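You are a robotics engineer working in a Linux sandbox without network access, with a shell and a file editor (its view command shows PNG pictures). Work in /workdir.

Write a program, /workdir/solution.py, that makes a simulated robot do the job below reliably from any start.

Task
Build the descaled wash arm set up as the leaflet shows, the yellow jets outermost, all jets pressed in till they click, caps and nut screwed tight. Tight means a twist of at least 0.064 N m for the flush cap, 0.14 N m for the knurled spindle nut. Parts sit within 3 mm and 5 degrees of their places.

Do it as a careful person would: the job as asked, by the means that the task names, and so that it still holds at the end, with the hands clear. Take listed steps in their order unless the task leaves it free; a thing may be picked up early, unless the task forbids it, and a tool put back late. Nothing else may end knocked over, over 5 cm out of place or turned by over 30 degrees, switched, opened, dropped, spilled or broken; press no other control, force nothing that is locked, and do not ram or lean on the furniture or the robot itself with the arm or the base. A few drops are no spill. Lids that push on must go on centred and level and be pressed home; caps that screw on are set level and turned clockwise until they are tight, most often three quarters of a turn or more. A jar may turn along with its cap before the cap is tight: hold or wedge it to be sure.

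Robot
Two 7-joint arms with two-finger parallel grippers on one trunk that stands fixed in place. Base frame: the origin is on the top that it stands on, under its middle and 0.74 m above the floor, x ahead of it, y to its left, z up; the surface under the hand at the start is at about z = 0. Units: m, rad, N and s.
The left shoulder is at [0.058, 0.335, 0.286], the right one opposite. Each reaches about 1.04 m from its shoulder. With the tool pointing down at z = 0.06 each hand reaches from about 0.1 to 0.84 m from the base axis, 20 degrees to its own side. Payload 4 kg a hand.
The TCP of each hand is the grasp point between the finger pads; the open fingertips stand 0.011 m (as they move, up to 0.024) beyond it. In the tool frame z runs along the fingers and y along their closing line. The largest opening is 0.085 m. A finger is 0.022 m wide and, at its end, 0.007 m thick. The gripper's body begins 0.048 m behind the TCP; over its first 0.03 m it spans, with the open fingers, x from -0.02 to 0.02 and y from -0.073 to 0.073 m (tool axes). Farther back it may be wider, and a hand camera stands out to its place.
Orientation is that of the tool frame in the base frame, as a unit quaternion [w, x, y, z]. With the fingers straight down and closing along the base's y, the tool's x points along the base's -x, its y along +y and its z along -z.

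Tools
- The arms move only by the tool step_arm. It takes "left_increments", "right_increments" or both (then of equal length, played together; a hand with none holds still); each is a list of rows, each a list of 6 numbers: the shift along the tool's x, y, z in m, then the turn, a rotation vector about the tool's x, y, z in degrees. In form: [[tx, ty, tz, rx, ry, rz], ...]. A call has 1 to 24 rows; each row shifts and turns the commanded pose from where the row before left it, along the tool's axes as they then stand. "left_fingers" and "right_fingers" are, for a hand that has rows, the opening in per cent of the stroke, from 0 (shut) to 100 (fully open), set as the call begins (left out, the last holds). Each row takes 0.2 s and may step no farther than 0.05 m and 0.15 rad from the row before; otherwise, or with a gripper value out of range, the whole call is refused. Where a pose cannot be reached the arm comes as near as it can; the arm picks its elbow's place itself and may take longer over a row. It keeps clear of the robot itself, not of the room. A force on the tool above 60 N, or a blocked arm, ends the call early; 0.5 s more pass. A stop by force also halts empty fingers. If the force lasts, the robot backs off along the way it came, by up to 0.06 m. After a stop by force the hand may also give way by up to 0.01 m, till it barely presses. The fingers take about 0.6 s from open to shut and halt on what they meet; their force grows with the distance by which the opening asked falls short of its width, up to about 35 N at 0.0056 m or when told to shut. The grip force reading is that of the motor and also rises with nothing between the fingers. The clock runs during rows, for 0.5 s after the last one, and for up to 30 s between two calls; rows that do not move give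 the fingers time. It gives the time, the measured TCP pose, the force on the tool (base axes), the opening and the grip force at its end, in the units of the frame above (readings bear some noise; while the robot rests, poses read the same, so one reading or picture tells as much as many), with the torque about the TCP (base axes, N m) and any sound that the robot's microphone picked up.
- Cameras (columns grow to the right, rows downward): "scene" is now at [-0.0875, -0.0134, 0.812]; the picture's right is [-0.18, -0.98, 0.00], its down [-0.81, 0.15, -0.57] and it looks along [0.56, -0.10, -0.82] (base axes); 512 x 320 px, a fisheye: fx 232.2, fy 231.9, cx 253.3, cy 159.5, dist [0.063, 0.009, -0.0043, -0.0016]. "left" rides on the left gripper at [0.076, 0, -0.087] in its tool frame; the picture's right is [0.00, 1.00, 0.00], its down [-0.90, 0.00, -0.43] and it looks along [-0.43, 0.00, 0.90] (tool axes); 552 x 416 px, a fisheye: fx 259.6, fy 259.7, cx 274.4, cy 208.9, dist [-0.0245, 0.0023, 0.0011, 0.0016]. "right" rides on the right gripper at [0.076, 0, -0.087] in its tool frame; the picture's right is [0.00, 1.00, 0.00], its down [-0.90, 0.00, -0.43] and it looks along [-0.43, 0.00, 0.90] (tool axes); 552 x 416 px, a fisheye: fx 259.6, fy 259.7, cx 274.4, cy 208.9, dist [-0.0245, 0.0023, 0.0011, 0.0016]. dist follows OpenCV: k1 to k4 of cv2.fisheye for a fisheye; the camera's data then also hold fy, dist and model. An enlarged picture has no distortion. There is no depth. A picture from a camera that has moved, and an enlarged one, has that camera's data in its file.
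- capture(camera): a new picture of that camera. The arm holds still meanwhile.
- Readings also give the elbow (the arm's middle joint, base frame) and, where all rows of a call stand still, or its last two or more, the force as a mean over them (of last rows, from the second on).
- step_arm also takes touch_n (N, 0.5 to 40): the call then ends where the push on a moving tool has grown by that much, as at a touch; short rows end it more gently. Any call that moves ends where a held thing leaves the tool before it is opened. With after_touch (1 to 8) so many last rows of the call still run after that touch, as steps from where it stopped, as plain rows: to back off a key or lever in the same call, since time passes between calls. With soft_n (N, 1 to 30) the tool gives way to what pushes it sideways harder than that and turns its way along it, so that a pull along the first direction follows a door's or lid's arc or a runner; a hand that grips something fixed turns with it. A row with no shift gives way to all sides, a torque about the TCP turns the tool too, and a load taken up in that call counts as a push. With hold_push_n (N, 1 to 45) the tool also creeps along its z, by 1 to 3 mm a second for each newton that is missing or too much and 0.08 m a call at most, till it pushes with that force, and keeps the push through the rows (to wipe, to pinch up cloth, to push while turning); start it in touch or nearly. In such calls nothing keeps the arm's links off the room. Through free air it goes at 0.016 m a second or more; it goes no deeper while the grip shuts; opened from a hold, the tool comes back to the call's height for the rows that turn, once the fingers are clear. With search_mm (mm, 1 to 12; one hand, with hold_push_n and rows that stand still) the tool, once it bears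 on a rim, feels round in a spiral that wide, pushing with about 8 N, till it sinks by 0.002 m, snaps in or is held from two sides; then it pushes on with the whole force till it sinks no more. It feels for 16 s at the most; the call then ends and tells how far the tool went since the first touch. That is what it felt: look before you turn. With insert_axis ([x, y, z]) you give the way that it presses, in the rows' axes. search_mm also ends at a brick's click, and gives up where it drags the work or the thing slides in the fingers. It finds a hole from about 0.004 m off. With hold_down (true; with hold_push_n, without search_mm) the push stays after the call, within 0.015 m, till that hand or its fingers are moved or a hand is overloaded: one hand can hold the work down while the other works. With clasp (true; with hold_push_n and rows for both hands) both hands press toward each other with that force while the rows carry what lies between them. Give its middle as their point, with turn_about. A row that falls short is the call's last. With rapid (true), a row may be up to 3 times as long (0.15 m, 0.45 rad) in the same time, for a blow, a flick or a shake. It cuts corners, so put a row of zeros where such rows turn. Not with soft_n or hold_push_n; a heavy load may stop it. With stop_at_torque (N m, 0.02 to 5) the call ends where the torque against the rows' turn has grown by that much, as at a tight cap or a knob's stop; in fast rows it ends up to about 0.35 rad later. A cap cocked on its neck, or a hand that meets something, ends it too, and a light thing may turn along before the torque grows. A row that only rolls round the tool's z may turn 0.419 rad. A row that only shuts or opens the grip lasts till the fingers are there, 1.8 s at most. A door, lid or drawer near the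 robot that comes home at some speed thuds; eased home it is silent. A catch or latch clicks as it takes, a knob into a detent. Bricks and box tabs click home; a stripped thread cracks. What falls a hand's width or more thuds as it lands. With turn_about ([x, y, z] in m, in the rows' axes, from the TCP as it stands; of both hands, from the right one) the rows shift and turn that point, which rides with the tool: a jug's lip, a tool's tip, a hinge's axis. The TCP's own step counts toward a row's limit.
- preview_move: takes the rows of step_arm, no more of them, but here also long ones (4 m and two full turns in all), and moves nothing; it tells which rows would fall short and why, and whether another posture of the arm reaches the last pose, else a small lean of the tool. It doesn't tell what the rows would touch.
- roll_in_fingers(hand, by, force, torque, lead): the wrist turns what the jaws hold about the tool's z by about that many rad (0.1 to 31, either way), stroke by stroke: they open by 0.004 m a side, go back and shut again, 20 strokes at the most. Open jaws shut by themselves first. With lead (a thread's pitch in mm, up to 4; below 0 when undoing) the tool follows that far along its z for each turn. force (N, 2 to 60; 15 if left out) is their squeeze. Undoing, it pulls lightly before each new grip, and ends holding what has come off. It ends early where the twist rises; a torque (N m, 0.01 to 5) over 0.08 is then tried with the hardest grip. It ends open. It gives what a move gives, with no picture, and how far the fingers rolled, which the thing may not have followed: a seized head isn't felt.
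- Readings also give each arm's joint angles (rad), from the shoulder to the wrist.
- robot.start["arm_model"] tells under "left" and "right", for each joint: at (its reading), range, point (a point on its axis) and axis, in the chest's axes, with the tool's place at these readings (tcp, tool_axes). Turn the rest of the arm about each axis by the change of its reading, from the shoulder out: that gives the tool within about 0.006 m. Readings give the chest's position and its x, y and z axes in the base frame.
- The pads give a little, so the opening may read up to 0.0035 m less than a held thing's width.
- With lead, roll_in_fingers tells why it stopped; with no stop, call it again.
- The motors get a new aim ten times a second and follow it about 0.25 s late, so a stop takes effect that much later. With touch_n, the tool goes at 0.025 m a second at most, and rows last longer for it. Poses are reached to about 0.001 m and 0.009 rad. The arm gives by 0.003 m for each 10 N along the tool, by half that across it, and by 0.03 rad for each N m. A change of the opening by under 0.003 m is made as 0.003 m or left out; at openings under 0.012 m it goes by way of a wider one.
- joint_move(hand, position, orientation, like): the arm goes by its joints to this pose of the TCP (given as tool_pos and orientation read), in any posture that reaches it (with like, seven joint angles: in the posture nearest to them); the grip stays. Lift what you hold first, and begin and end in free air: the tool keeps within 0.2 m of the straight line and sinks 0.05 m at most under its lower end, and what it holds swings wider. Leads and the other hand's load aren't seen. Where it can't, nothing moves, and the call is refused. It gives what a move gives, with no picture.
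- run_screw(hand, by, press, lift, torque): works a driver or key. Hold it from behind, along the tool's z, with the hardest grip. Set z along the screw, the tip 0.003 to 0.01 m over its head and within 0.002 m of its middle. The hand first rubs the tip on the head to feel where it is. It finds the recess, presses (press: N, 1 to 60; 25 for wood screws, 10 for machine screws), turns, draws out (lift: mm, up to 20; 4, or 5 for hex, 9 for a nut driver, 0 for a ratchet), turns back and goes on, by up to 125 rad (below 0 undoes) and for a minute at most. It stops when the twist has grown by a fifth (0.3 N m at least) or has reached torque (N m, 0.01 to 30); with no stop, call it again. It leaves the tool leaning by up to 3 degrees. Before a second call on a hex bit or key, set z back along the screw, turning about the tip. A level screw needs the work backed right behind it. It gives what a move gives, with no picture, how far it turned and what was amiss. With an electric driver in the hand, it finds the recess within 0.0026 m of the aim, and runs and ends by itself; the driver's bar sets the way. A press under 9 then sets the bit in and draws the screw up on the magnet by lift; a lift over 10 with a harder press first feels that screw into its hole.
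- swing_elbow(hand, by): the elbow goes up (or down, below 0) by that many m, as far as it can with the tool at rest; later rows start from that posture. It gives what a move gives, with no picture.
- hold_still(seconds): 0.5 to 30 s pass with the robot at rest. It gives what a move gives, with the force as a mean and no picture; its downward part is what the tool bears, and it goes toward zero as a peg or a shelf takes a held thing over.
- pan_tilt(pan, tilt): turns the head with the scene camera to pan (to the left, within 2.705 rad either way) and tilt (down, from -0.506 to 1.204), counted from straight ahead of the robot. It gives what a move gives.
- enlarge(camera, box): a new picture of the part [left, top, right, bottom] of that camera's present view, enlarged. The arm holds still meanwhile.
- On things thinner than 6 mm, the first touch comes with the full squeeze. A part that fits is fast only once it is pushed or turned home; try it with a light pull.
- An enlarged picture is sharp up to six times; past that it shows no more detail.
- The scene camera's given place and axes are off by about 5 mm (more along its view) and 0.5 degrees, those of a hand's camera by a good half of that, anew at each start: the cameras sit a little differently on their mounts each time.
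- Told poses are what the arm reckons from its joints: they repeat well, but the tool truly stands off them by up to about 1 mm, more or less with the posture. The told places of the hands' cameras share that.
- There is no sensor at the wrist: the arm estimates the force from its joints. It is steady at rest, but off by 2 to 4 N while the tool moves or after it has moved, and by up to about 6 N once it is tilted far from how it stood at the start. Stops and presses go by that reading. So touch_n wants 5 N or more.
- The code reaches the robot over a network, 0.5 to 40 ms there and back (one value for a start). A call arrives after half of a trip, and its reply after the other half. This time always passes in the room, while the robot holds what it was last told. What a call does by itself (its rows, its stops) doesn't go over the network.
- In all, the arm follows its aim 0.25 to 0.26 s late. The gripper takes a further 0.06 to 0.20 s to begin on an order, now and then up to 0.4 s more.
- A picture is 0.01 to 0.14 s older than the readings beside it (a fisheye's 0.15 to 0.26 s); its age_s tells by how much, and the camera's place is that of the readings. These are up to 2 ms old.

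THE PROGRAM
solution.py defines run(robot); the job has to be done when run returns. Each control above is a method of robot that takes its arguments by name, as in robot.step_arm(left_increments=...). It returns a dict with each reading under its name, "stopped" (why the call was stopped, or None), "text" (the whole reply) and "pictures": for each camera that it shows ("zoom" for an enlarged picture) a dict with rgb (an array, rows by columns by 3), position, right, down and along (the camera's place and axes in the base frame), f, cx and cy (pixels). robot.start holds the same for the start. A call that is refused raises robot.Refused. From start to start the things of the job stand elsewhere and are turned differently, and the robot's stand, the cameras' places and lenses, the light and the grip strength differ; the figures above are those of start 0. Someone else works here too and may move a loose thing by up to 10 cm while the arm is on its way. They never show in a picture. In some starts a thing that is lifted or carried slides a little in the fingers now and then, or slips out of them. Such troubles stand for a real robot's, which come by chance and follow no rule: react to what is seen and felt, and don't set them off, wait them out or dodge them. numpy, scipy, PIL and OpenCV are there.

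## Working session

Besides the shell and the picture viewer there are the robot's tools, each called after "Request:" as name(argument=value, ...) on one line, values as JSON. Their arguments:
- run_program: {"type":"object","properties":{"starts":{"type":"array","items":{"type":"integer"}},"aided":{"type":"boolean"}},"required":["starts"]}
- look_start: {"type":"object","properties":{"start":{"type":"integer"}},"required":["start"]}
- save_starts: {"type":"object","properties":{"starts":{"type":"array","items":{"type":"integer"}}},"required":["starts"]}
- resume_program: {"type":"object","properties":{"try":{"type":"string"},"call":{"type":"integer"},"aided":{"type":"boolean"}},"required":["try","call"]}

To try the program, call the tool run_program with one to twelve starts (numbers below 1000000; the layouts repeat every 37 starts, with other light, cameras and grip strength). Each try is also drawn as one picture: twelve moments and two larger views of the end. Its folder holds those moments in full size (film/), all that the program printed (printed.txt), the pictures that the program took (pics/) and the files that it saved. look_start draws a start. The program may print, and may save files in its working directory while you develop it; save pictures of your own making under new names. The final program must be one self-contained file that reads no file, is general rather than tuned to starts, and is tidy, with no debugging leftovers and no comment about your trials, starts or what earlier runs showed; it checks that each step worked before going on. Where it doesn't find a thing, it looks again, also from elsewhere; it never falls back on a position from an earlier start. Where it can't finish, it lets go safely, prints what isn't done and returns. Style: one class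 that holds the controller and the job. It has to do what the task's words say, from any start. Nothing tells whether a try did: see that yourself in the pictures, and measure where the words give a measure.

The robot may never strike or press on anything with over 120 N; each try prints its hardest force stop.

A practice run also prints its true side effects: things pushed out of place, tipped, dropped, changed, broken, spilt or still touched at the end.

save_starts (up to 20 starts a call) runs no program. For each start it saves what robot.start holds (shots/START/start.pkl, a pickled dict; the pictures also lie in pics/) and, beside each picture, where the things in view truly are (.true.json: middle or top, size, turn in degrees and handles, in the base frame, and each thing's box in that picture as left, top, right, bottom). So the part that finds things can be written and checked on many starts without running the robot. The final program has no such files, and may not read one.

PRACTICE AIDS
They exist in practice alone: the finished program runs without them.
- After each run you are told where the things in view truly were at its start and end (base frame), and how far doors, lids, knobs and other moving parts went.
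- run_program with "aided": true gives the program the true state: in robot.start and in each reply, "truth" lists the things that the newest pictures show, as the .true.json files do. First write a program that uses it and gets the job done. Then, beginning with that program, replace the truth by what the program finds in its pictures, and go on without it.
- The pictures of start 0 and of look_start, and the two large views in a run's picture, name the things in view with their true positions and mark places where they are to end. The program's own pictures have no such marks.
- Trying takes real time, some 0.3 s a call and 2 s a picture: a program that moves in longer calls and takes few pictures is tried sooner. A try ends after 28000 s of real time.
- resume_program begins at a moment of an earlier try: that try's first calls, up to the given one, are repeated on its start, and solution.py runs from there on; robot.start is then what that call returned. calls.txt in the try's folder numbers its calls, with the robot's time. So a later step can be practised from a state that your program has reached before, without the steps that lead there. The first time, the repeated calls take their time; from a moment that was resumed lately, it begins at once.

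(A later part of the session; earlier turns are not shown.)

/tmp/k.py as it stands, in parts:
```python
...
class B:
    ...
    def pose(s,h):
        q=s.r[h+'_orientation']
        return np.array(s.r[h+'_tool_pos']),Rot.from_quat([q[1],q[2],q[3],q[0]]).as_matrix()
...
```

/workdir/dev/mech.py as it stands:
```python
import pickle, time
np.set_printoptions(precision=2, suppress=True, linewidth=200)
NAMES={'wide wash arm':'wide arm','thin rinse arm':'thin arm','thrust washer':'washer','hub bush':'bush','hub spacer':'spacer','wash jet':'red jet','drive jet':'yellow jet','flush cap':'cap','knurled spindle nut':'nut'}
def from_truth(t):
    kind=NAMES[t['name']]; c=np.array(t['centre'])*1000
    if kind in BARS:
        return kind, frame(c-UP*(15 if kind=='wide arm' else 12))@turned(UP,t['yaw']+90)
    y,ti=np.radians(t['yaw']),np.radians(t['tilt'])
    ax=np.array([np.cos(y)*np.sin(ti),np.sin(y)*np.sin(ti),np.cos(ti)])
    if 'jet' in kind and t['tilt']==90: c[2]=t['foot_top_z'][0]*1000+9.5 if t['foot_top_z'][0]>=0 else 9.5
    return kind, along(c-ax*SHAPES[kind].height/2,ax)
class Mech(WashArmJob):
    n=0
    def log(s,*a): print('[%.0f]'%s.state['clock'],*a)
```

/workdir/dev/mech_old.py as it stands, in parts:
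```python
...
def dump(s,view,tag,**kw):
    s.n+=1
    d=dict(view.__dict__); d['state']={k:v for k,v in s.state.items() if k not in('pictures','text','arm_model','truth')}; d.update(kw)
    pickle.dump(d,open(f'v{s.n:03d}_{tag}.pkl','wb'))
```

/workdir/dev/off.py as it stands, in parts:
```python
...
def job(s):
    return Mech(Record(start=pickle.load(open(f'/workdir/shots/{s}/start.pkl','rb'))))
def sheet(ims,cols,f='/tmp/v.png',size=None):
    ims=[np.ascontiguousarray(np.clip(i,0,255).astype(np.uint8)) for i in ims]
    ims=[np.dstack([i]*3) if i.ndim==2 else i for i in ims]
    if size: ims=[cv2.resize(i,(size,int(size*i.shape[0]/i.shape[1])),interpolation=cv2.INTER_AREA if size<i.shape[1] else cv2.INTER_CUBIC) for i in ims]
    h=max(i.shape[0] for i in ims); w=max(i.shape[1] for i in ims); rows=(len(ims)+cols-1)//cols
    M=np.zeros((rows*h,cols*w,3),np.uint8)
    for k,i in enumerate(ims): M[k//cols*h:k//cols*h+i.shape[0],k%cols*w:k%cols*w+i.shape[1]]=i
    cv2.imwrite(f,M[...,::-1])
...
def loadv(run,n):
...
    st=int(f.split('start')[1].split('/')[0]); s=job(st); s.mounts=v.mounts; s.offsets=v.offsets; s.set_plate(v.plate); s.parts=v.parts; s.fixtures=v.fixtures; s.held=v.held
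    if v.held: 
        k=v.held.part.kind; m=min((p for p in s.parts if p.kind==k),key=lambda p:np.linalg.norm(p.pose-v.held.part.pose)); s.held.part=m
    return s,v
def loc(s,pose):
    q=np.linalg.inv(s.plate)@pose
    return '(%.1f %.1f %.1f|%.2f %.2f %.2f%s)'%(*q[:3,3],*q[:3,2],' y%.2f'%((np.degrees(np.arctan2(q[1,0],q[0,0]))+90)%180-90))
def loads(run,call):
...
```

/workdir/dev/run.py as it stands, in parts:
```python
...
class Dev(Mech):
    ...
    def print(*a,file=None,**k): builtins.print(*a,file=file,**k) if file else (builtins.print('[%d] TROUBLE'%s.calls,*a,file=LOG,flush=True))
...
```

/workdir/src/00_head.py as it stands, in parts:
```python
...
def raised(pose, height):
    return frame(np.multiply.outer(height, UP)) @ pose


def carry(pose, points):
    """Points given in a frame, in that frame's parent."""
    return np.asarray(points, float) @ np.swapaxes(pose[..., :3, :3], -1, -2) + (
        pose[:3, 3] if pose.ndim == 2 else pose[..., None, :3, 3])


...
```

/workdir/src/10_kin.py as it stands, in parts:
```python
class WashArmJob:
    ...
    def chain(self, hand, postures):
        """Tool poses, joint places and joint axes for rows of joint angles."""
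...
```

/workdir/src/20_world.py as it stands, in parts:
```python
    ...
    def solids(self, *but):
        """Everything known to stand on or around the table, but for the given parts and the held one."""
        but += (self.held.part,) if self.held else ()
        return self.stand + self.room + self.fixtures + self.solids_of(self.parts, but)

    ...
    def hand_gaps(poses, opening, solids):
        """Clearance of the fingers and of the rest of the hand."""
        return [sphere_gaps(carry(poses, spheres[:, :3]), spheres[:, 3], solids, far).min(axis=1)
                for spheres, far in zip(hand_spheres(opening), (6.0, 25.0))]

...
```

```bash
cd /workdir; for d in runs/033_start*; do echo "== $d"; grep -E 'TROUBLE|REFUSED|LEG|SINK|aside done False|DONE|FAILED|JOINT STOP' $d/log.txt | cut -c1-220; done
```

```text
== runs/033_start10
[619] TROUBLE fitting the red jet: the red jet may have moved
[776] TROUBLE fitting the yellow jet: the yellow jet is not where it was
[1255] TROUBLE The wash arm set is built.
[1258 2404] DONE cpu 92
== runs/033_start15
[3 9] LEG right [0.826, -0.201, -0.241, 0.932, 0.243, 1.688, 2.379] [1.054, -0.84, -0.905, 1.078, 0.232, 1.787, 2.195] now [1.22, -0.511, -1.511, 1.07, 0.757, 2.005, 1.758] other [-0.26, -0.009, 0.005, 1.456, 0.0, 1.695,
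[729 1201] REFUSED joint_move it found no way there; nothing moved
[1074] TROUBLE fitting the bush: the bush is not fast
[1211] TROUBLE The wash arm set is built.
[1215 2306] DONE cpu 80
== runs/033_start16
[775] TROUBLE fitting the yellow jet: the yellow jet is not where it was
[1030 1786] REFUSED joint_move it found no way there; nothing moved
[1166 2080] REFUSED joint_move it found no way there; nothing moved
[1167 2080] REFUSED joint_move it found no way there; nothing moved
[1169 2082] REFUSED joint_move it found no way there; nothing moved
[1169 2082] LEG right [0.867, -0.426, -0.759, 0.771, 0.559, 1.686, 0.384] [0.899, -0.699, -0.894, 0.836, 0.748, 1.657, 0.31] now [0.867, -0.426, -0.759, 0.771, 0.559, 1.686, 0.384] other [-1.845, 0.668, -0.855, 1.895, 0.
[1169 2082] LEG right [0.915, -0.119, -0.681, 0.705, 0.48, 1.749, 0.412] [0.899, -0.699, -0.894, 0.836, 0.748, 1.657, 0.31] now [0.867, -0.426, -0.759, 0.771, 0.559, 1.686, 0.384] other [-1.845, 0.668, -0.855, 1.895, 0.6
[1169 2082] LEG right [0.915, -0.119, -0.681, 0.705, 0.48, 1.749, 0.412] [0.884, -1.28, -1.106, 0.966, 1.015, 1.564, 0.208] now [0.867, -0.426, -0.759, 0.771, 0.559, 1.686, 0.384] other [-1.845, 0.668, -0.855, 1.895, 0.6
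[1172 2090] JOINT STOP stopped (left hand): the held thing left the tool; the commanded pose is now the measured one
[1172 2090] LEG left [-1.845, 0.668, -0.855, 1.894, 0.637, 0.878, 0.147] [-1.39, 0.424, -2.007, 2.244, 0.426, 1.124, 0.723] now [-1.541, 0.534, -1.236, 2.023, 0.602, 1.009, 0.276] other [0.899, -0.304, 1.199, 1.304, 0.00
[1188] TROUBLE fitting the bush: the bush slipped out of the fingers
[1222] TROUBLE fitting the bush: the bush slipped out of the fingers
[1237 2196] JOINT STOP stopped (right hand): the held thing left the tool; the commanded pose is now the measured one
[1237 2196] LEG right [0.983, 1.073, 0.258, 0.902, -0.998, 0.983, 0.243] [0.774, 0.789, 0.359, 1.212, -0.687, 1.522, -0.844] now [1.0, 0.969, 0.333, 1.014, -0.853, 1.049, -0.059] other [-2.412, 0.298, 0.38, 1.3, 0.003, 1
[1253] TROUBLE fitting the bush: the bush slipped out of the fingers
[1414] TROUBLE The wash arm set is built.
[1417 2668] DONE cpu 117
== runs/033_start17
[726 1206] SINK short 5.6 stopped in row 9 (left hand): the force on the tool changed by as much as was asked; the commanded pose now lies on the row's line, as far along as the tool got [-1.7  2.   2.8] [ 1.41  1.18  0.
[736] TROUBLE fitting the yellow jet: the fingers met something beside the yellow jet
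[1235] TROUBLE The wash arm set is built.
[1239 2337] DONE cpu 80
== runs/033_start18
[502 876] REFUSED joint_move it found no way there; nothing moved
[663 1114] JOINT STOP stopped (right hand): the held thing left the tool; the commanded pose is now the measured one
[663 1114] LEG right [-0.614, 0.885, 0.316, 1.602, -0.511, 1.492, -0.138] [-0.597, 0.688, 0.345, 1.525, -0.463, 1.737, -0.248] now [-0.609, 0.792, 0.323, 1.569, -0.487, 1.588, -0.19] other [0.648, -0.314, -2.325, 1.299, 
[680] TROUBLE fitting the red jet: the red jet slipped out of the fingers
[805] TROUBLE fitting the yellow jet: the yellow jet may have moved
[811 1336] REFUSED joint_move it found no way there; nothing moved
[812 1336] REFUSED joint_move it found no way there; nothing moved
[1115] TROUBLE fitting the bush: the bush slipped out of the fingers
[1152] TROUBLE fitting the bush: the bush slipped out of the fingers
[1332] TROUBLE The wash arm set is built.
[1335 2476] DONE cpu 108
== runs/033_start20
[25 55] REFUSED joint_move it found no way there; nothing moved
[27 58] REFUSED joint_move it found no way there; nothing moved
[29 59] REFUSED joint_move it found no way there; nothing moved
[29 59] LEG left [1.204, -0.469, -0.548, 1.658, 0.979, 1.707, 2.047] [1.298, -0.604, -0.867, 1.817, 1.269, 1.91, 2.156] now [1.204, -0.469, -0.548, 1.658, 0.979, 1.707, 2.047] other [0.853, -0.339, 1.885, 1.304, 0.056, 1
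[29 59] LEG left [1.178, -0.311, -0.218, 1.496, 0.723, 1.555, 1.915] [1.298, -0.604, -0.867, 1.817, 1.269, 1.91, 2.156] now [1.204, -0.469, -0.548, 1.658, 0.979, 1.707, 2.047] other [0.853, -0.339, 1.885, 1.304, 0.056, 1
[29 59] LEG left [1.1, -0.017, 0.452, 1.173, 0.19, 1.218, 1.66] [1.298, -0.604, -0.867, 1.817, 1.269, 1.91, 2.156] now [1.204, -0.469, -0.548, 1.658, 0.979, 1.707, 2.047] other [0.853, -0.339, 1.885, 1.304, 0.056, 1.597,
[280] TROUBLE fitting the wide arm: the fingers met something beside the red jet
[305] TROUBLE fitting the wide arm: the fingers met something beside the red jet
[406 799] JOINT STOP stopped (left hand): the held thing left the tool; the commanded pose is now the measured one
[406 799] LEG left [0.843, 0.805, -0.764, 2.204, 0.284, 1.164, 2.552] [0.163, 0.42, -0.433, 1.779, -0.402, 1.53, 2.402] now [0.518, 0.653, -0.668, 2.07, 0.014, 1.271, 2.599] other [1.518, -0.312, -1.96, 1.299, -0.021, 1.
[423] TROUBLE fitting the bush: the bush slipped out of the fingers
[963 1654] LEG left [-2.222, -0.724, -0.709, 1.271, 0.162, 1.396, 0.185] [-2.46, -0.931, 0.097, 0.913, 0.271, 1.451, 0.139] now [-2.712, -0.888, 0.45, 0.927, -0.241, 1.443, 0.419] other [-1.475, 0.297, 0.038, 1.304, -0.0
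[1389] TROUBLE The wash arm set is built.
[1392 2692] DONE cpu 104
== runs/033_start21
[520 911] LEG right [0.703, 0.367, -2.377, 1.414, 0.042, 1.518, 1.99] [0.099, 1.012, -2.416, 1.524, 0.053, 1.44, 2.054] now [-0.44, 0.487, -1.88, 1.515, -0.668, 1.758, 2.864] other [1.669, -0.038, -1.374, 1.306, -0.051, 
[1274] TROUBLE The wash arm set is built.
[1278 2407] DONE cpu 87
== runs/033_start24
[2 3] REFUSED joint_move it found no way there; nothing moved
[3 3] REFUSED joint_move it found no way there; nothing moved
[5 7] LEG right [0.653, -0.771, -0.14, 1.302, 0.466, 1.592, 2.473] [0.624, -0.963, -0.159, 1.316, 0.54, 1.563, 2.493] now [1.089, -0.819, -0.527, 1.306, 1.035, 1.939, 2.117] other [1.777, -0.487, 1.086, 1.73, 0.429, 1.64
[5 7] LEG right [0.648, -0.572, -0.112, 1.281, 0.367, 1.616, 2.475] [0.624, -0.963, -0.159, 1.316, 0.54, 1.563, 2.493] now [1.089, -0.819, -0.527, 1.306, 1.035, 1.939, 2.117] other [1.777, -0.487, 1.086, 1.73, 0.429, 1.6
[5 7] LEG right [0.648, -0.572, -0.112, 1.281, 0.367, 1.616, 2.475] [0.6, -1.354, -0.207, 1.352, 0.714, 1.511, 2.51] now [1.089, -0.819, -0.527, 1.306, 1.035, 1.939, 2.117] other [1.777, -0.487, 1.086, 1.73, 0.429, 1.648
[392 712] REFUSED joint_move it found no way there; nothing moved
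[396 717] REFUSED joint_move it found no way there; nothing moved
[480] TROUBLE fitting the red jet: the red jet is not where it was
[1301] TROUBLE The wash arm set is built.
[1304 2388] DONE cpu 84
== runs/033_start37
[713 1133] LEG right [0.998, -0.141, -0.253, 1.166, 0.08, 1.281, -0.881] [1.272, -0.607, -0.5, 0.876, 0.534, 1.145, -0.401] now [1.756, -0.382, -0.937, 0.864, 1.41, 1.504, -0.656] other [0.639, -0.307, -2.34, 1.304, -0.0
[1207] TROUBLE fitting the nut: the nut is not where it was
[1229] TROUBLE fitting the nut: the nut has shifted in the fingers
[1319] TROUBLE The wash arm set is built.
[1326 2413] DONE cpu 92
== runs/033_start38
[2 3] REFUSED joint_move it found no way there; nothing moved
[3 14] LEG right [0.665, -0.553, -0.131, 1.312, 0.365, 1.566, 2.452] [0.658, -0.946, -0.177, 1.347, 0.542, 1.516, 2.469] now [-0.52, -0.74, 0.637, 1.372, 2.285, -1.731, 0.508] other [1.48, -0.23, 0.817, 1.635, 0.168, 1.6
[3 14] LEG right [0.665, -0.553, -0.131, 1.312, 0.365, 1.566, 2.452] [0.652, -1.339, -0.224, 1.382, 0.719, 1.466, 2.486] now [-0.52, -0.74, 0.637, 1.372, 2.285, -1.731, 0.508] other [1.48, -0.23, 0.817, 1.635, 0.168, 1.6
[304 600] JOINT STOP stopped (left hand): the held thing left the tool; the commanded pose is now the measured one
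[304 600] LEG left [1.716, 0.559, 0.499, 1.93, -0.227, 0.689, -2.557] [1.811, 0.37, 0.608, 1.761, -0.112, 1.037, -2.628] now [1.78, 0.386, 0.571, 1.782, -0.115, 0.991, -2.627] other [0.909, -0.297, 2.417, 1.3, -0.007, 1.
[323] TROUBLE fitting the wide arm: the wide arm slipped out of the fingers
[740] TROUBLE fitting the yellow jet: the yellow jet may have moved
[1222] TROUBLE The wash arm set is built.
[1226 2371] DONE cpu 81
== runs/033_start40
[501] TROUBLE fitting the red jet: the red jet may have moved
[1143] TROUBLE The wash arm set is built.
[1147 2219] DONE cpu 75
== runs/033_start41
[249 481] JOINT STOP stopped (right hand): the held thing left the tool; the commanded pose is now the measured one
[249 481] LEG right [1.215, 0.738, 0.408, 1.491, -0.325, 0.972, -2.288] [1.234, 0.606, 0.457, 1.314, -0.263, 1.273, -2.342] now [1.232, 0.604, 0.452, 1.309, -0.258, 1.278, -2.346] other [0.944, -0.318, -2.321, 1.297, -0.
[269] TROUBLE fitting the wide arm: the wide arm slipped out of the fingers
[924] TROUBLE fitting the thin arm: the thin arm may have moved
[1158] TROUBLE The wash arm set is built.
[1161 2164] LEG left [-1.293, -0.229, -0.272, 1.326, 0.042, 1.637, -1.735] [-2.158, -0.622, 0.01, 1.089, 0.434, 1.764, -1.839] now [-2.819, -0.581, 0.236, 1.094, -0.187, 1.705, -1.339] other [0.909, -0.304, -2.386, 1.299
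[1163 2168] DONE cpu 76
```

```bash
cd /workdir; grep -n -i -E 'force|stop' runs/033_start20/calls.txt | grep -v touch | head -20; head -5 runs/033_start20/calls.txt; ls runs/033_start20 | head -20
```

```text
1 3.4 s joint_move
2 6.5 s joint_move
3 9.5 s joint_move
4 10.6 s step_arm
5 10.6 s enlarge
calls.txt
film
film.png
legs.txt
log.txt
pics
printed.txt
solution.py
state_0217.pkl
state_0263.pkl
state_0281.pkl
state_0306.pkl
state_0389.pkl
state_0424.pkl
state_0500.pkl
state_0556.pkl
state_0619.pkl
state_0707.pkl
state_0809.pkl
state_0864.pkl
```

```bash
cd /workdir; sed -n '/STEP wide arm/,/STEP bush/p' runs/033_start20/log.txt | cut -c1-260 | head -70
```

```text
[263 530] === STEP wide arm (0.0 0.0 38.0|0.00 0.00 1.00 y0.00) cpu 48
[263 530] ASIDE red jet (32.7 -32.2 20.3|-0.92 -0.40 0.00 y46.48)
[263 530] take red jet right (120, 0) open 24.0 cost 3.3 (32.7 -32.2 20.3|-0.92 -0.40 0.00 y46.48)
[280 564] measure red jet True sup 0.77 v[58, 59] (32.3 -32.4 20.3|-0.92 -0.40 0.00 y17.77) TRUE (33.2 -31.7 19.5|-0.92 -0.39 0.00 y23.04)[0.01, 0.029]
[280 564]    hover fit 0.77 [58, 59] [-0.39 -0.13 -0.31] gap 84.8
[280] TROUBLE fitting the wide arm: the fingers met something beside the red jet
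[281 566] === STEP wide arm (0.0 0.0 38.0|0.00 0.00 1.00 y0.00) cpu 50
[281 566] ASIDE red jet (32.3 -32.4 20.3|-0.92 -0.40 0.00 y17.77)
[281 566] take red jet left (120, 0) open 24.0 cost 3.3 (32.3 -32.4 20.3|-0.92 -0.40 0.00 y17.77)
[305 616] measure red jet True sup 0.81 v[61, 62] (32.8 -32.0 19.6|-0.92 -0.40 0.01 y4.81) TRUE (33.2 -31.7 19.5|-0.92 -0.39 0.00 y23.04)[0.01, 0.029]
[305 616]    hover fit 0.81 [61, 62] [ 0.44  0.4  -0.58] gap 85.0
[305] TROUBLE fitting the wide arm: the fingers met something beside the red jet
[306 618] === STEP wide arm (0.0 0.0 38.0|0.00 0.00 1.00 y0.00) cpu 53
[306 618] ASIDE red jet (32.8 -32.0 19.6|-0.92 -0.40 0.01 y4.81)
[306 618] take red jet left (120, 1) open 24.0 cost 4.6 (32.8 -32.0 19.6|-0.92 -0.40 0.01 y4.81)
[320 642]    hover fit 0.92 [63] [ 0.35 -0.18 -0.09] gap 18.8
[326 651]    grip sup 0.85 v[64] 1 moved [ 0.19 -0.51 -0.02] [0.02 0.1  0.03] (233.5 -269.0 34.5|0.50 -0.86 -0.00 y-45.18) TRUE (237.5 -268.0 34.5|0.23 -0.97 0.00 y-76.96)[0.025, 0.044]
[327 652]    lower to 14.5 left -0.7 (233.1 -268.9 13.8|0.50 -0.86 -0.01 y-35.12) F [-1.8 -1.7  1.2] 
[328 654]    lower to 8.5 left 0.9 (233.5 -269.2 9.4|0.50 -0.86 -0.00 y-45.18) F [-2.2 -0.1  3.4] 
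[337 669] measure red jet True sup 0.76 v[65, 66] (229.2 -271.4 9.4|0.50 -0.86 -0.00 y-56.93) TRUE (247.7 -276.1 9.5|-0.87 -0.50 0.00 y30.04)[-0.003, 0.022]
[337 669] aside done True
[337 669] take wide arm right (0, 0) open 52.0 cost 0.0 (121.8 -3.0 14.0|-0.00 -0.00 1.00 y0.95)
[354 707]    hover fit 0.53 [67] [-0.39 -0.08  0.13] gap 36.0
[358 711]    grip sup 0.48 v[68] 19 moved [0.35 0.31 0.09] [ 0.02 -0.   -0.18] (-54.7 0.7 175.8|-0.00 -0.00 1.00 y0.20) TRUE (-53.8 1.1 176.0|0.00 0.00 1.00 y0.04)[0.175, 0.206]
[360 714]    base 0.65 (-1.5 0.8 0.3|0.00 0.00 1.00 y0.00) spin (-1.5 0.8 38.3|0.00 0.00 1.00 y0.00)
[361 715]    lower to 156.0 left 0.0 (-1.5 0.2 155.9|0.00 0.00 1.00 y-0.29) F [ 1.1  0.4 -5. ] 
[365 720]    lower to 145.0 left -0.4 (-1.8 0.6 144.6|-0.00 -0.00 1.00 y0.20) F [ 0.3 -0.2 -4.2] 
[366 720]    lower to 141.0 left -0.2 (-1.8 0.2 140.8|-0.00 -0.00 1.00 y0.20) F [-0.2 -0.1 -4.2] 
[367 723]    lower to 131.0 left 0.4 (-1.5 0.9 131.4|-0.00 -0.00 1.00 y0.20) F [ 0.2  0.6 -4.2] 
[368 726]    lower to 62.0 left -0.6 (-1.2 0.6 61.4|-0.00 -0.00 1.00 y0.20) F [-0.5  0.5 -4.6] 
[372 731]    lower to 49.0 left -0.1 (-2.5 0.8 48.9|0.01 -0.00 1.00 y0.28) F [ 0.1  0.1 -4.2] 
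[373 732]    lower to 45.0 left 0.5 (-1.3 0.9 45.5|0.00 -0.00 1.00 y0.28) F [ 2.7  0.6 -3.5] 
[374 733]    lower to 40.0 left -0.6 (-1.1 0.9 39.3|-0.00 -0.00 1.00 y0.20) F [ 3.  -0.2 -3.3] 
[375 734]    lower to 37.0 left 1.3 (-1.2 1.4 38.4|-0.00 -0.00 1.00 y0.36) F [ 3.   0.  -2.3] 
[389 761] measure wide arm True sup 0.50 v[69, 70, 71] (-0.8 1.4 38.8|-0.00 0.00 1.00 y0.02) TRUE (-0.8 2.2 38.0|0.00 0.00 1.00 y0.04)[0.038, 0.068]
[389 761] === STEP bush (0.0 0.0 44.0|0.00 0.00 1.00 y0.00) cpu 60
```

View /workdir/runs/033_start20/film.png

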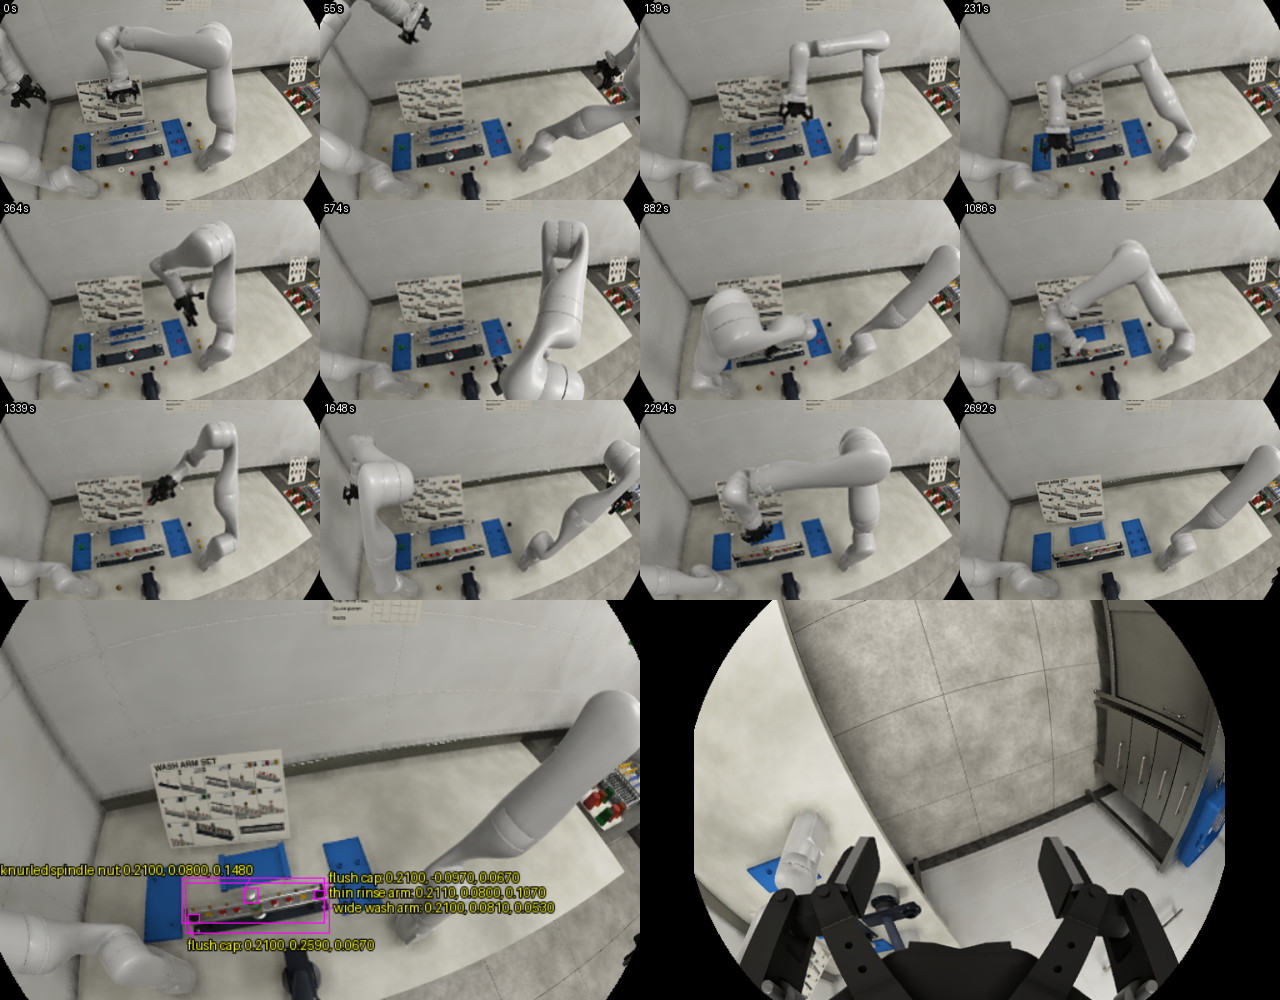

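```bash
cd /workdir; sed -n 262,306p runs/033_start20/calls.txt | tr '\n' ';'; echo; awk '$1>=263 && $1<=306' runs/033_start20/legs.txt | cut -c1-260; cat dev/off.py; ls runs/033_start20/film; ls runs/033_start20/pics | sed -n 110,130p
```

```text
262 537.7 s joint_move;263 538.8 s step_arm;264 538.8 s enlarge;265 544.8 s step_arm;266 546.1 s step_arm;267 547.2 s step_arm;268 548.5 s step_arm;269 549.4 s step_arm;270 553.2 s joint_move;271 555.1 s joint_move;272 557.3 s step_arm;273 557.4 s enlarge;274 561.7 s joint_move;275 563.3 s joint_move;276 564.4 s step_arm;277 564.4 s enlarge;278 566.5 s step_arm;279 571.1 s joint_move;280 573.6 s joint_move;281 576.1 s joint_move;282 578.9 s joint_move;283 581.8 s joint_move;284 584.2 s joint_move;285 586.5 s joint_move;286 589.2 s joint_move;287 590.3 s step_arm;288 590.4 s enlarge;289 596.3 s step_arm;290 597.2 s step_arm;291 598.4 s step_arm;292 599.7 s step_arm;293 600.4 s step_arm;294 603.5 s joint_move;295 606.5 s joint_move;296 608.1 s step_arm;297 608.1 s enlarge;298 609.8 s joint_move;299 613.6 s joint_move;300 614.6 s joint_move;301 615.7 s step_arm;302 615.7 s enlarge;303 617.9 s step_arm;304 621.2 s joint_move;305 624.8 s joint_move;306 628.3 s joint_move;
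264 right False True [1.244, 0.583, -0.49, 1.667, 0.62, 1.197, 0.801] [0.913, 0.679, -0.468, 1.185, 0.139, 1.802, 1.163] [0.902, 0.679, -0.494, 1.189, 0.154, 1.801, 1.152]
265 right False True [0.902, 0.679, -0.494, 1.189, 0.154, 1.801, 1.152] [0.744, 0.837, -0.343, 1.477, -0.049, 1.295, 2.538] [0.731, 0.838, -0.372, 1.466, -0.042, 1.299, 2.529]
273 right False True [0.724, 0.808, -0.387, 1.436, -0.113, 1.302, 2.512] [0.621, 0.607, -0.246, 1.251, -0.1, 1.319, 1.473] [0.639, 0.6, -0.216, 1.255, -0.115, 1.318, 1.484]
274 right False True [0.639, 0.6, -0.216, 1.255, -0.115, 1.318, 1.484] [0.734, 0.757, -0.374, 1.399, 0.021, 1.336, 1.352] [0.735, 0.757, -0.374, 1.398, 0.023, 1.337, 1.351]
277 right False True [0.737, 0.756, -0.374, 1.398, 0.023, 1.337, 1.349] [0.25, 0.407, -1.252, 1.753, 0.453, 1.204, 2.575] [0.244, 0.41, -1.26, 1.752, 0.459, 1.208, 2.574]
278 right False True [0.244, 0.41, -1.26, 1.752, 0.459, 1.208, 2.574] [0.414, 0.56, -1.061, 1.985, 0.68, 0.89, 2.361] [0.414, 0.564, -1.063, 1.984, 0.681, 0.894, 2.361]
282 right False True [0.391, 0.545, -1.091, 1.963, 0.653, 0.927, 2.386] [0.237, 0.752, -1.318, 1.597, 0.935, 1.863, 2.628] [0.236, 0.737, -1.297, 1.597, 0.923, 1.841, 2.646]
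283 right False True [0.236, 0.737, -1.297, 1.597, 0.923, 1.841, 2.646] [0.498, 0.249, -1.876, 1.861, 0.326, 1.56, 2.53] [0.541, 0.276, -1.873, 1.862, 0.346, 1.573, 2.485]
284 right False True [0.541, 0.276, -1.873, 1.862, 0.346, 1.573, 2.485] [0.759, -0.254, -2.435, 2.126, -0.283, 1.257, 2.431] [0.794, -0.262, -2.393, 2.126, -0.291, 1.26, 2.443]
285 right False True [0.794, -0.262, -2.393, 2.126, -0.291, 1.26, 2.443] [0.9, -0.3, -2.4, 1.3, 0.0, 1.6, 2.386] [0.915, -0.304, -2.377, 1.299, -0.009, 1.602, 2.393]
286 left False True [1.208, -0.304, -1.986, 1.3, -0.005, 1.602, 1.719] [1.219, -0.335, -1.748, 1.847, -0.326, 1.686, 2.385] [1.218, -0.311, -1.778, 1.852, -0.312, 1.672, 2.354]
287 left False True [1.218, -0.311, -1.778, 1.852, -0.312, 1.672, 2.354] [0.796, -0.184, -1.118, 1.916, -0.074, 1.608, 2.343] [0.841, -0.168, -1.089, 1.918, -0.065, 1.606, 2.32]
288 left False True [0.841, -0.168, -1.089, 1.918, -0.065, 1.606, 2.32] [0.373, -0.032, -0.488, 1.984, 0.177, 1.531, 2.302] [0.367, -0.031, -0.487, 1.983, 0.176, 1.531, 2.311]
289 left False True [0.367, -0.031, -0.487, 1.983, 0.176, 1.531, 2.311] [0.334, 0.608, -0.395, 2.026, -0.336, 0.824, 2.305] [0.305, 0.614, -0.428, 2.021, -0.3, 0.843, 2.272]
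297 left False True [0.269, 0.576, -0.436, 2.0, -0.25, 0.988, 2.279] [-0.026, 0.36, -0.554, 1.729, 0.315, 1.406, 1.506] [-0.021, 0.358, -0.546, 1.73, 0.312, 1.401, 1.508]
298 left False True [-0.021, 0.358, -0.546, 1.73, 0.312, 1.401, 1.508] [-0.03, 0.715, -0.404, 1.925, -0.428, 1.037, 1.937] [-0.026, 0.716, -0.4, 1.92, -0.428, 1.042, 1.937]
301 left False True [-0.026, 0.716, -0.4, 1.92, -0.428, 1.042, 1.937] [-0.058, 0.485, -0.432, 1.804, -0.454, 1.352, 1.801] [-0.07, 0.485, -0.45, 1.805, -0.449, 1.347, 1.796]
302 left False True [-0.07, 0.485, -0.45, 1.805, -0.449, 1.347, 1.796] [0.822, 0.609, -0.907, 1.73, 0.627, 1.452, 2.221] [0.829, 0.611, -0.899, 1.724, 0.623, 1.456, 2.222]
303 left False True [0.829, 0.611, -0.899, 1.724, 0.623, 1.456, 2.222] [0.853, 0.687, -0.864, 1.799, 0.691, 1.342, 2.146] [0.853, 0.688, -0.86, 1.796, 0.689, 1.34, 2.154]
import sys,pickle,time,glob,json; sys.path.insert(0,'/workdir/dev')
import numpy as np, build, cv2
np.set_printoptions(precision=2,suppress=True,linewidth=200)
S=build.load(['mech.py']); globals().update({k:v for k,v in S.__dict__.items() if not k.startswith('__')})
def job(s):
    return Mech(Record(start=pickle.load(open(f'/workdir/shots/{s}/start.pkl','rb'))))
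def sheet(ims,cols,f='/tmp/v.png',size=None):
    ims=[np.ascontiguousarray(np.clip(i,0,255).astype(np.uint8)) for i in ims]
    ims=[np.dstack([i]*3) if i.ndim==2 else i for i in ims]
    if size: ims=[cv2.resize(i,(size,int(size*i.shape[0]/i.shape[1])),interpolation=cv2.INTER_AREA if size<i.shape[1] else cv2.INTER_CUBIC) for i in ims]
    h=max(i.shape[0] for i in ims); w=max(i.shape[1] for i in ims); rows=(len(ims)+cols-1)//cols
    M=np.zeros((rows*h,cols*w,3),np.uint8)
    for k,i in enumerate(ims): M[k//cols*h:k//cols*h+i.shape[0],k%cols*w:k%cols*w+i.shape[1]]=i
    cv2.imwrite(f,M[...,::-1])
def label(im,t,p=(4,14)):
    im=np.ascontiguousarray(np.clip(im,0,255).astype(np.uint8)); cv2.putText(im,str(t),p,0,0.45,(0,0,0),3); cv2.putText(im,str(t),p,0,0.45,(255,255,0),1); return im
def yaw_of(T): return np.degrees(np.arctan2(T[1,0],T[0,0]))
def views(run,tag='*'):
    return [Record(**{**pickle.load(open(f,'rb')),'slopes':{}}) for f in sorted(glob.glob(f'/workdir/runs/{run}/v*_{tag}.pkl'))]
def overlay(s,v,kind,pose,z=1,crop=None,col=(255,0,255),im=None):
    if im is None: im=cv2.resize(v.rgb,None,fx=z,fy=z,interpolation=cv2.INTER_CUBIC)
    p,_=visible_edges(FIGURES[kind],carry(np.linalg.inv(pose),s.eye(v)[:3,3]))
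    px=(s.project(v,carry(pose,p))+.5)*z-.5
    for x,y in px.round().astype(int):
        if 0<=x<im.shape[1] and 0<=y<im.shape[0]: im[max(y-1,0):y+1,max(x-1,0):x+1]=col
    return im
RUNS={int(r.split('start')[-1]):r.split('/')[-1] for r in sorted(glob.glob('/workdir/runs/02[12]_*'))}

def circle_regress(s,items,circles):
    """items: (view,pose); circles: (x,y,r,z) -> fitted dr,dz,dx,dy and found share"""
    for name,group in circles.items():
        A,b,w=[],[],[];tot=0;fd=0
        for x,y,r,z in group:
            out=turned(UP,np.linspace(0,360,40,endpoint=False))[:,:3,0]; pts=np.array([x,y,z])+r*out
            for v,pose,kind in items:
                eye=s.eye(v) if not hasattr(v,'eye') else v.eye
                ok=visible(FIGURES[kind],pts+0.05*(out+UP*(1 if z>0 else -1)),carry(np.linalg.inv(pose),eye[:3,3]))
                if not ok.any(): continue
                P=carry(pose,pts[ok]); n,o,d,sc=s.seek_edges(v,eye,P,np.cross(UP,out[ok])@pose[:3,:3].T,1.5)
                loc=carry(np.linalg.inv(eye),P); push=np.column_stack([n,-np.sum(n*loc[:,:2],1)/loc[:,2]])@eye[:3,:3].T@pose[:3,:3]
                A.append(np.column_stack([(push*out[ok]).sum(1),push[:,2],push[:,0]*np.sign(x),push[:,1]*np.sign(y)])); b.append(o); w.append(np.maximum(d,0)); tot+=(d>=0).sum()
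        if not A: continue
        A,b,w=map(np.concatenate,(A,b,w)); x=np.zeros(4)
        for sg in (1,.7,.5,.35,.3,.3,.3,.3):
            ww=w/(1+((b-A@x)/sg)**2)**2; x=np.linalg.solve(A.T@(A*ww[:,None])+0.1*np.eye(4),A.T@(ww*b))
        print('  ',name,'r %.2f z %.2f dx %.2f dy %.2f'%(group[0][2]+x[0],group[0][3]+x[1],x[2],x[3]),'found %.2f'%((w*(np.abs(b-A@x)<0.4)).sum()/max(tot,1)),tot)
def cjob(st):
    s=job(st); cal=pickle.load(open('/workdir/dev/cal.pkl','rb'))
    for h in HANDS: s.mounts[h]=cal[st,h][1]
    P=cal[st,'right'][0].copy(); P[2,3]=0; s.set_plate(P)
    return s
def centre_of(kind,pose): return carry(pose,(0,0,SHAPES[kind].height/2))
def loadv(run,n):
    f=glob.glob(f'/workdir/runs/{run}/v{n:03d}_*.pkl')[0]; d=pickle.load(open(f,'rb')); v=Record(**{**d,'slopes':{}})
    st=int(f.split('start')[1].split('/')[0]); s=job(st); s.mounts=v.mounts; s.offsets=v.offsets; s.set_plate(v.plate); s.parts=v.parts; s.fixtures=v.fixtures; s.held=v.held
    if v.held: 
        k=v.held.part.kind; m=min((p for p in s.parts if p.kind==k),key=lambda p:np.linalg.norm(p.pose-v.held.part.pose)); s.held.part=m
    return s,v
def loc(s,pose):
    q=np.linalg.inv(s.plate)@pose
    return '(%.1f %.1f %.1f|%.2f %.2f %.2f%s)'%(*q[:3,3],*q[:3,2],' y%.2f'%((np.degrees(np.arctan2(q[1,0],q[0,0]))+90)%180-90))
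def loads(run,call):
    f=glob.glob(f'/workdir/runs/{run}/state_{call:04d}.pkl')[0]; st=int(f.split('start')[1].split('/')[0]); s=job(st)
    s.__dict__.update(pickle.load(open(f,'rb'))); s.set_plate(s.plate); s.done=sum(p.placed for p in s.parts); return s
00_0s.png
01_55s.png
02_139s.png
03_231s.png
04_364s.png
05_574s.png
06_882s.png
07_1086s.png
08_1339s.png
09_1648s.png
10_2294s.png
11_2692s.png
1352_zoom.png
1360_zoom.json
1360_zoom.png
1376_zoom.json
1376_zoom.png
138_zoom.json
138_zoom.png
1395_zoom.json
1395_zoom.png
1398_zoom.json
1398_zoom.png
1401_zoom.json
1401_zoom.png
1417_zoom.json
1417_zoom.png
1448_zoom.json
1448_zoom.png
144_zoom.json
144_zoom.png
1452_zoom.json
1452_zoom.png
```

```bash
cd /workdir; sed -n 303,322p runs/033_start20/calls.txt | tr '\n' ';'; echo; cat > /tmp/a.py <<'EOF'
from off import *
s=loads('033_start20',263)
part=[p for p in s.parts if p.kind=='red jet' and np.linalg.norm(carry(np.linalg.inv(s.plate),p.pose[:3,3])-(32.7,-32.2,20))<3][0]
for n in (57,60,63):
    s,v=loadv('033_start20',n)
    print(n,v.camera,loc(s,v.tool), (np.linalg.inv(s.plate)@v.tool)[:3,:3].T.round(2).tolist())
    for d in (0,10,20,30,40,48,60,70):
        p=raised(v.tool,-d)[None]
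        sol=s.solids(*[q for q in s.parts if q.kind=='red jet' and np.linalg.norm(carry(np.linalg.inv(s.plate),q.pose[:3,3])-(32.7,-32.2,20))<3])
        print('  ',d,s.hand_gaps(p,24,sol),s.hand_gaps(p,85,sol))
sheet([loadv('033_start20',n)[1].rgb for n in (57,60,63)],3,size=400)
EOF
./pp /tmp/a.py
```

```text
303 617.9 s step_arm;304 621.2 s joint_move;305 624.8 s joint_move;306 628.3 s joint_move;307 629.4 s step_arm;308 629.4 s enlarge;309 631.2 s step_arm;310 633.5 s step_arm;311 634.2 s step_arm;312 634.9 s step_arm;313 635.6 s step_arm;314 637.9 s step_arm;315 639.5 s step_arm;316 640.8 s step_arm;317 642.3 s step_arm;318 643.8 s joint_move;319 648.2 s joint_move;320 649.3 s step_arm;321 650.0 s step_arm;322 650.8 s step_arm;
57 right (22.7 -30.5 108.8|-0.47 -0.19 -0.86 y24.09) [[-0.79, -0.35, 0.5], [-0.4, 0.92, 0.01], [-0.47, -0.19, -0.86]]
   0 [array([5.6]), array([1.67])] [array([-0.48]), array([4.41])]
   10 [array([5.6]), array([1.67])] [array([-0.48]), array([4.41])]
   20 [array([5.6]), array([1.67])] [array([-0.48]), array([4.41])]
   30 [array([5.6]), array([1.67])] [array([-0.48]), array([4.41])]
   40 [array([5.11]), array([1.67])] [array([-0.48]), array([4.41])]
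   48 [array([2.34]), array([1.67])] [array([-0.48]), array([4.41])]
   60 [array([-4.22]), array([1.67])] [array([-2.71]), array([4.41])]
   70 [array([-4.01]), array([1.67])] [array([-7.36]), array([4.41])]
60 left (21.4 -30.6 106.3|-0.48 -0.19 -0.86 y23.73) [[-0.79, -0.35, 0.51], [-0.39, 0.92, 0.02], [-0.48, -0.19, -0.86]]
   0 [array([4.97]), array([0.93])] [array([-0.1]), array([4.25])]
   10 [array([4.97]), array([0.93])] [array([-0.1]), array([4.25])]
   20 [array([4.97]), array([0.93])] [array([-0.1]), array([4.25])]
   30 [array([4.97]), array([0.93])] [array([-0.1]), array([4.25])]
   40 [array([2.71]), array([0.93])] [array([-0.1]), array([4.25])]
   48 [array([1.23]), array([0.93])] [array([-0.1]), array([4.25])]
   60 [array([-4.96]), array([0.93])] [array([-4.73]), array([4.25])]
   70 [array([-4.79]), array([0.93])] [array([-7.32]), array([4.25])]
63 left (35.4 -32.5 103.9|-0.46 -0.20 -0.87 y22.62) [[0.8, 0.33, -0.5], [0.39, -0.92, 0.01], [-0.46, -0.2, -0.87]]
   0 [array([6.]), array([14.48])] [array([-0.57]), array([11.65])]
   10 [array([6.]), array([14.48])] [array([-0.57]), array([11.65])]
   20 [array([6.]), array([14.48])] [array([-0.57]), array([11.65])]
   30 [array([6.]), array([14.48])] [array([-0.57]), array([11.65])]
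   40 [array([6.]), array([14.48])] [array([-0.57]), array([11.65])]
   48 [array([6.]), array([14.48])] [array([-0.57]), array([11.65])]
   60 [array([3.88]), array([14.48])] [array([-3.53]), array([11.65])]
   70 [array([-2.61]), array([11.53])] [array([-5.97]), array([11.65])]
```

```bash
cd /workdir; cat > /tmp/a.py <<'EOF'
from off import *
import re,os
rows=[]
for f in sorted(glob.glob('runs/03[13]_*/legs.txt')):
    st=int(f.split('start')[1].split('/')[0])
    s=job(st if os.path.exists(f'shots/{st}/start.pkl') else st%37)
    log=open(f.replace('legs','log')).read()
    refused={int(m) for m in re.findall(r'\[(\d+) \d+\] REFUSED joint',log)}; stops={int(m) for m in re.findall(r'\[(\d+) \d+\] JOINT STOP',log)}
    for l in open(f):
        m=re.match(r'(\d+) (\w+) (\w+) (\w+) (\[.*?\]) (\[.*?\]) (\[.*?\])',l)
        c=int(m[1]); h=m[2]; a,b,n=[np.array(eval(m[k])) for k in (5,6,7)]
        if c in stops: continue
        P,pl,_=s.chain(h,np.array([a,b,n]))
        rows.append((st,c,h,m[4]=='True',np.abs(b-n).max(),a,b,n,pl,P))
print(len(rows))
pickle.dump(rows,open('/tmp/legs.pkl','wb'))
for r in rows:
    if r[4]>0.25: print(r[0],r[1],r[2],r[3],'%.2f'%r[4],'goal elbow',r[8][1,3].round(),'got',r[8][2,3].round(),'wrist',r[8][1,5].round(),'tcp',r[9][1,:3,3].round(),r[6][:4])
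im=np.full((900,1800,3),255,np.uint8)
for r in sorted(rows,key=lambda r:r[4]):
    e=r[8][1,3]; col=(0,160,0) if r[4]<0.15 else (255,160,0) if r[4]<0.3 else (255,0,0)
    cv2.circle(im,(int(450-(e[1]-(335 if r[2]=='left' else -335))+(0 if r[2]=='left' else 900)),int(450-e[0]+58)),2 if r[4]<.15 else 4,col,-1)
for x in (450,1350): cv2.drawMarker(im,(x,450),(0,0,0))
sheet([im],1,size=1400)
EOF
./pp /tmp/a.py | cut -c1-200
```

```text
3809
15 3 right False 0.61 goal elbow [ -90. -609.  563.] got [  -2. -532.  650.] wrist [-282. -499.  786.] tcp [-159. -240.  669.] [ 1.05 -0.84 -0.91  1.08]
16 1169 right False 0.27 goal elbow [-105. -550.  605.] got [ -50. -470.  667.] wrist [-268. -456.  857.] tcp [ -54. -232.  873.] [ 0.9  -0.7  -0.89  0.84]
16 1169 right False 0.27 goal elbow [-105. -550.  605.] got [ -50. -470.  667.] wrist [-268. -456.  857.] tcp [ -54. -232.  873.] [ 0.9  -0.7  -0.89  0.84]
16 1169 right False 0.85 goal elbow [-190. -649.  401.] got [ -50. -470.  667.] wrist [-459. -608.  558.] tcp [-302. -469.  785.] [ 0.88 -1.28 -1.11  0.97]
20 29 left False 0.32 goal elbow [  2. 566. 629.] got [ -3. 512. 660.] wrist [-171.  308.  675.] tcp [130. 243. 703.] [ 1.3  -0.6  -0.87  1.82]
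20 29 left False 0.32 goal elbow [  2. 566. 629.] got [ -3. 512. 660.] wrist [-171.  308.  675.] tcp [130. 243. 703.] [ 1.3  -0.6  -0.87  1.82]
20 29 left False 0.32 goal elbow [  2. 566. 629.] got [ -3. 512. 660.] wrist [-171.  308.  675.] tcp [130. 243. 703.] [ 1.3  -0.6  -0.87  1.82]
20 963 left False 0.51 goal elbow [319. 113. 538.] got [353. 189. 553.] wrist [312.  96. 851.] tcp [ 23. 199. 887.] [-2.46 -0.93  0.1   0.91]
21 520 right False 0.81 goal elbow [ 415. -311.  513.] got [ 228. -424.  661.] wrist [ 281. -120.  723.] tcp [  3. -99. 588.] [ 0.1   1.01 -2.42  1.52]
24 5 right False 0.49 goal elbow [-218. -537.  525.] got [ -78. -607.  571.] wrist [-164. -430.  816.] tcp [ 136. -395.  747.] [ 0.62 -0.96 -0.16  1.32]
24 5 right False 0.49 goal elbow [-218. -537.  525.] got [ -78. -607.  571.] wrist [-164. -430.  816.] tcp [ 136. -395.  747.] [ 0.62 -0.96 -0.16  1.32]
24 5 right False 0.54 goal elbow [-276. -567.  375.] got [ -78. -607.  571.] wrist [-317. -511.  682.] tcp [ -14. -526.  740.] [ 0.6  -1.35 -0.21  1.35]
24 394 right True 0.27 goal elbow [398. -98. 379.] got [ 396. -138.  452.] wrist [ 99. -36. 454.] tcp [ 117. -214.  707.] [ 0.64  1.36 -2.02  2.19]
24 394 right True 0.27 goal elbow [398. -98. 379.] got [ 396. -138.  452.] wrist [ 99. -36. 454.] tcp [ 117. -214.  707.] [ 0.64  1.36 -2.02  2.19]
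37 713 right False 0.88 goal elbow [  -6. -564.  630.] got [  98. -488.  674.] wrist [-105. -474.  914.] tcp [ -13. -189.  994.] [ 1.27 -0.61 -0.5   0.88]
38 3 right False 3.25 goal elbow [-207. -543.  531.] got [-187. -196.  599.] wrist [-150. -423.  816.] tcp [ 149. -373.  750.] [ 0.66 -0.95 -0.18  1.35]
38 3 right False 3.20 goal elbow [-262. -583.  381.] got [-187. -196.  599.] wrist [-299. -516.  686.] tcp [   4. -513.  751.] [ 0.65 -1.34 -0.22  1.38]
41 1161 left False 0.66 goal elbow [192. 123. 628.] got [276. 252. 638.] wrist [116. 243. 908.] tcp [-112.  354.  731.] [-2.16 -0.62  0.01  1.09]
```

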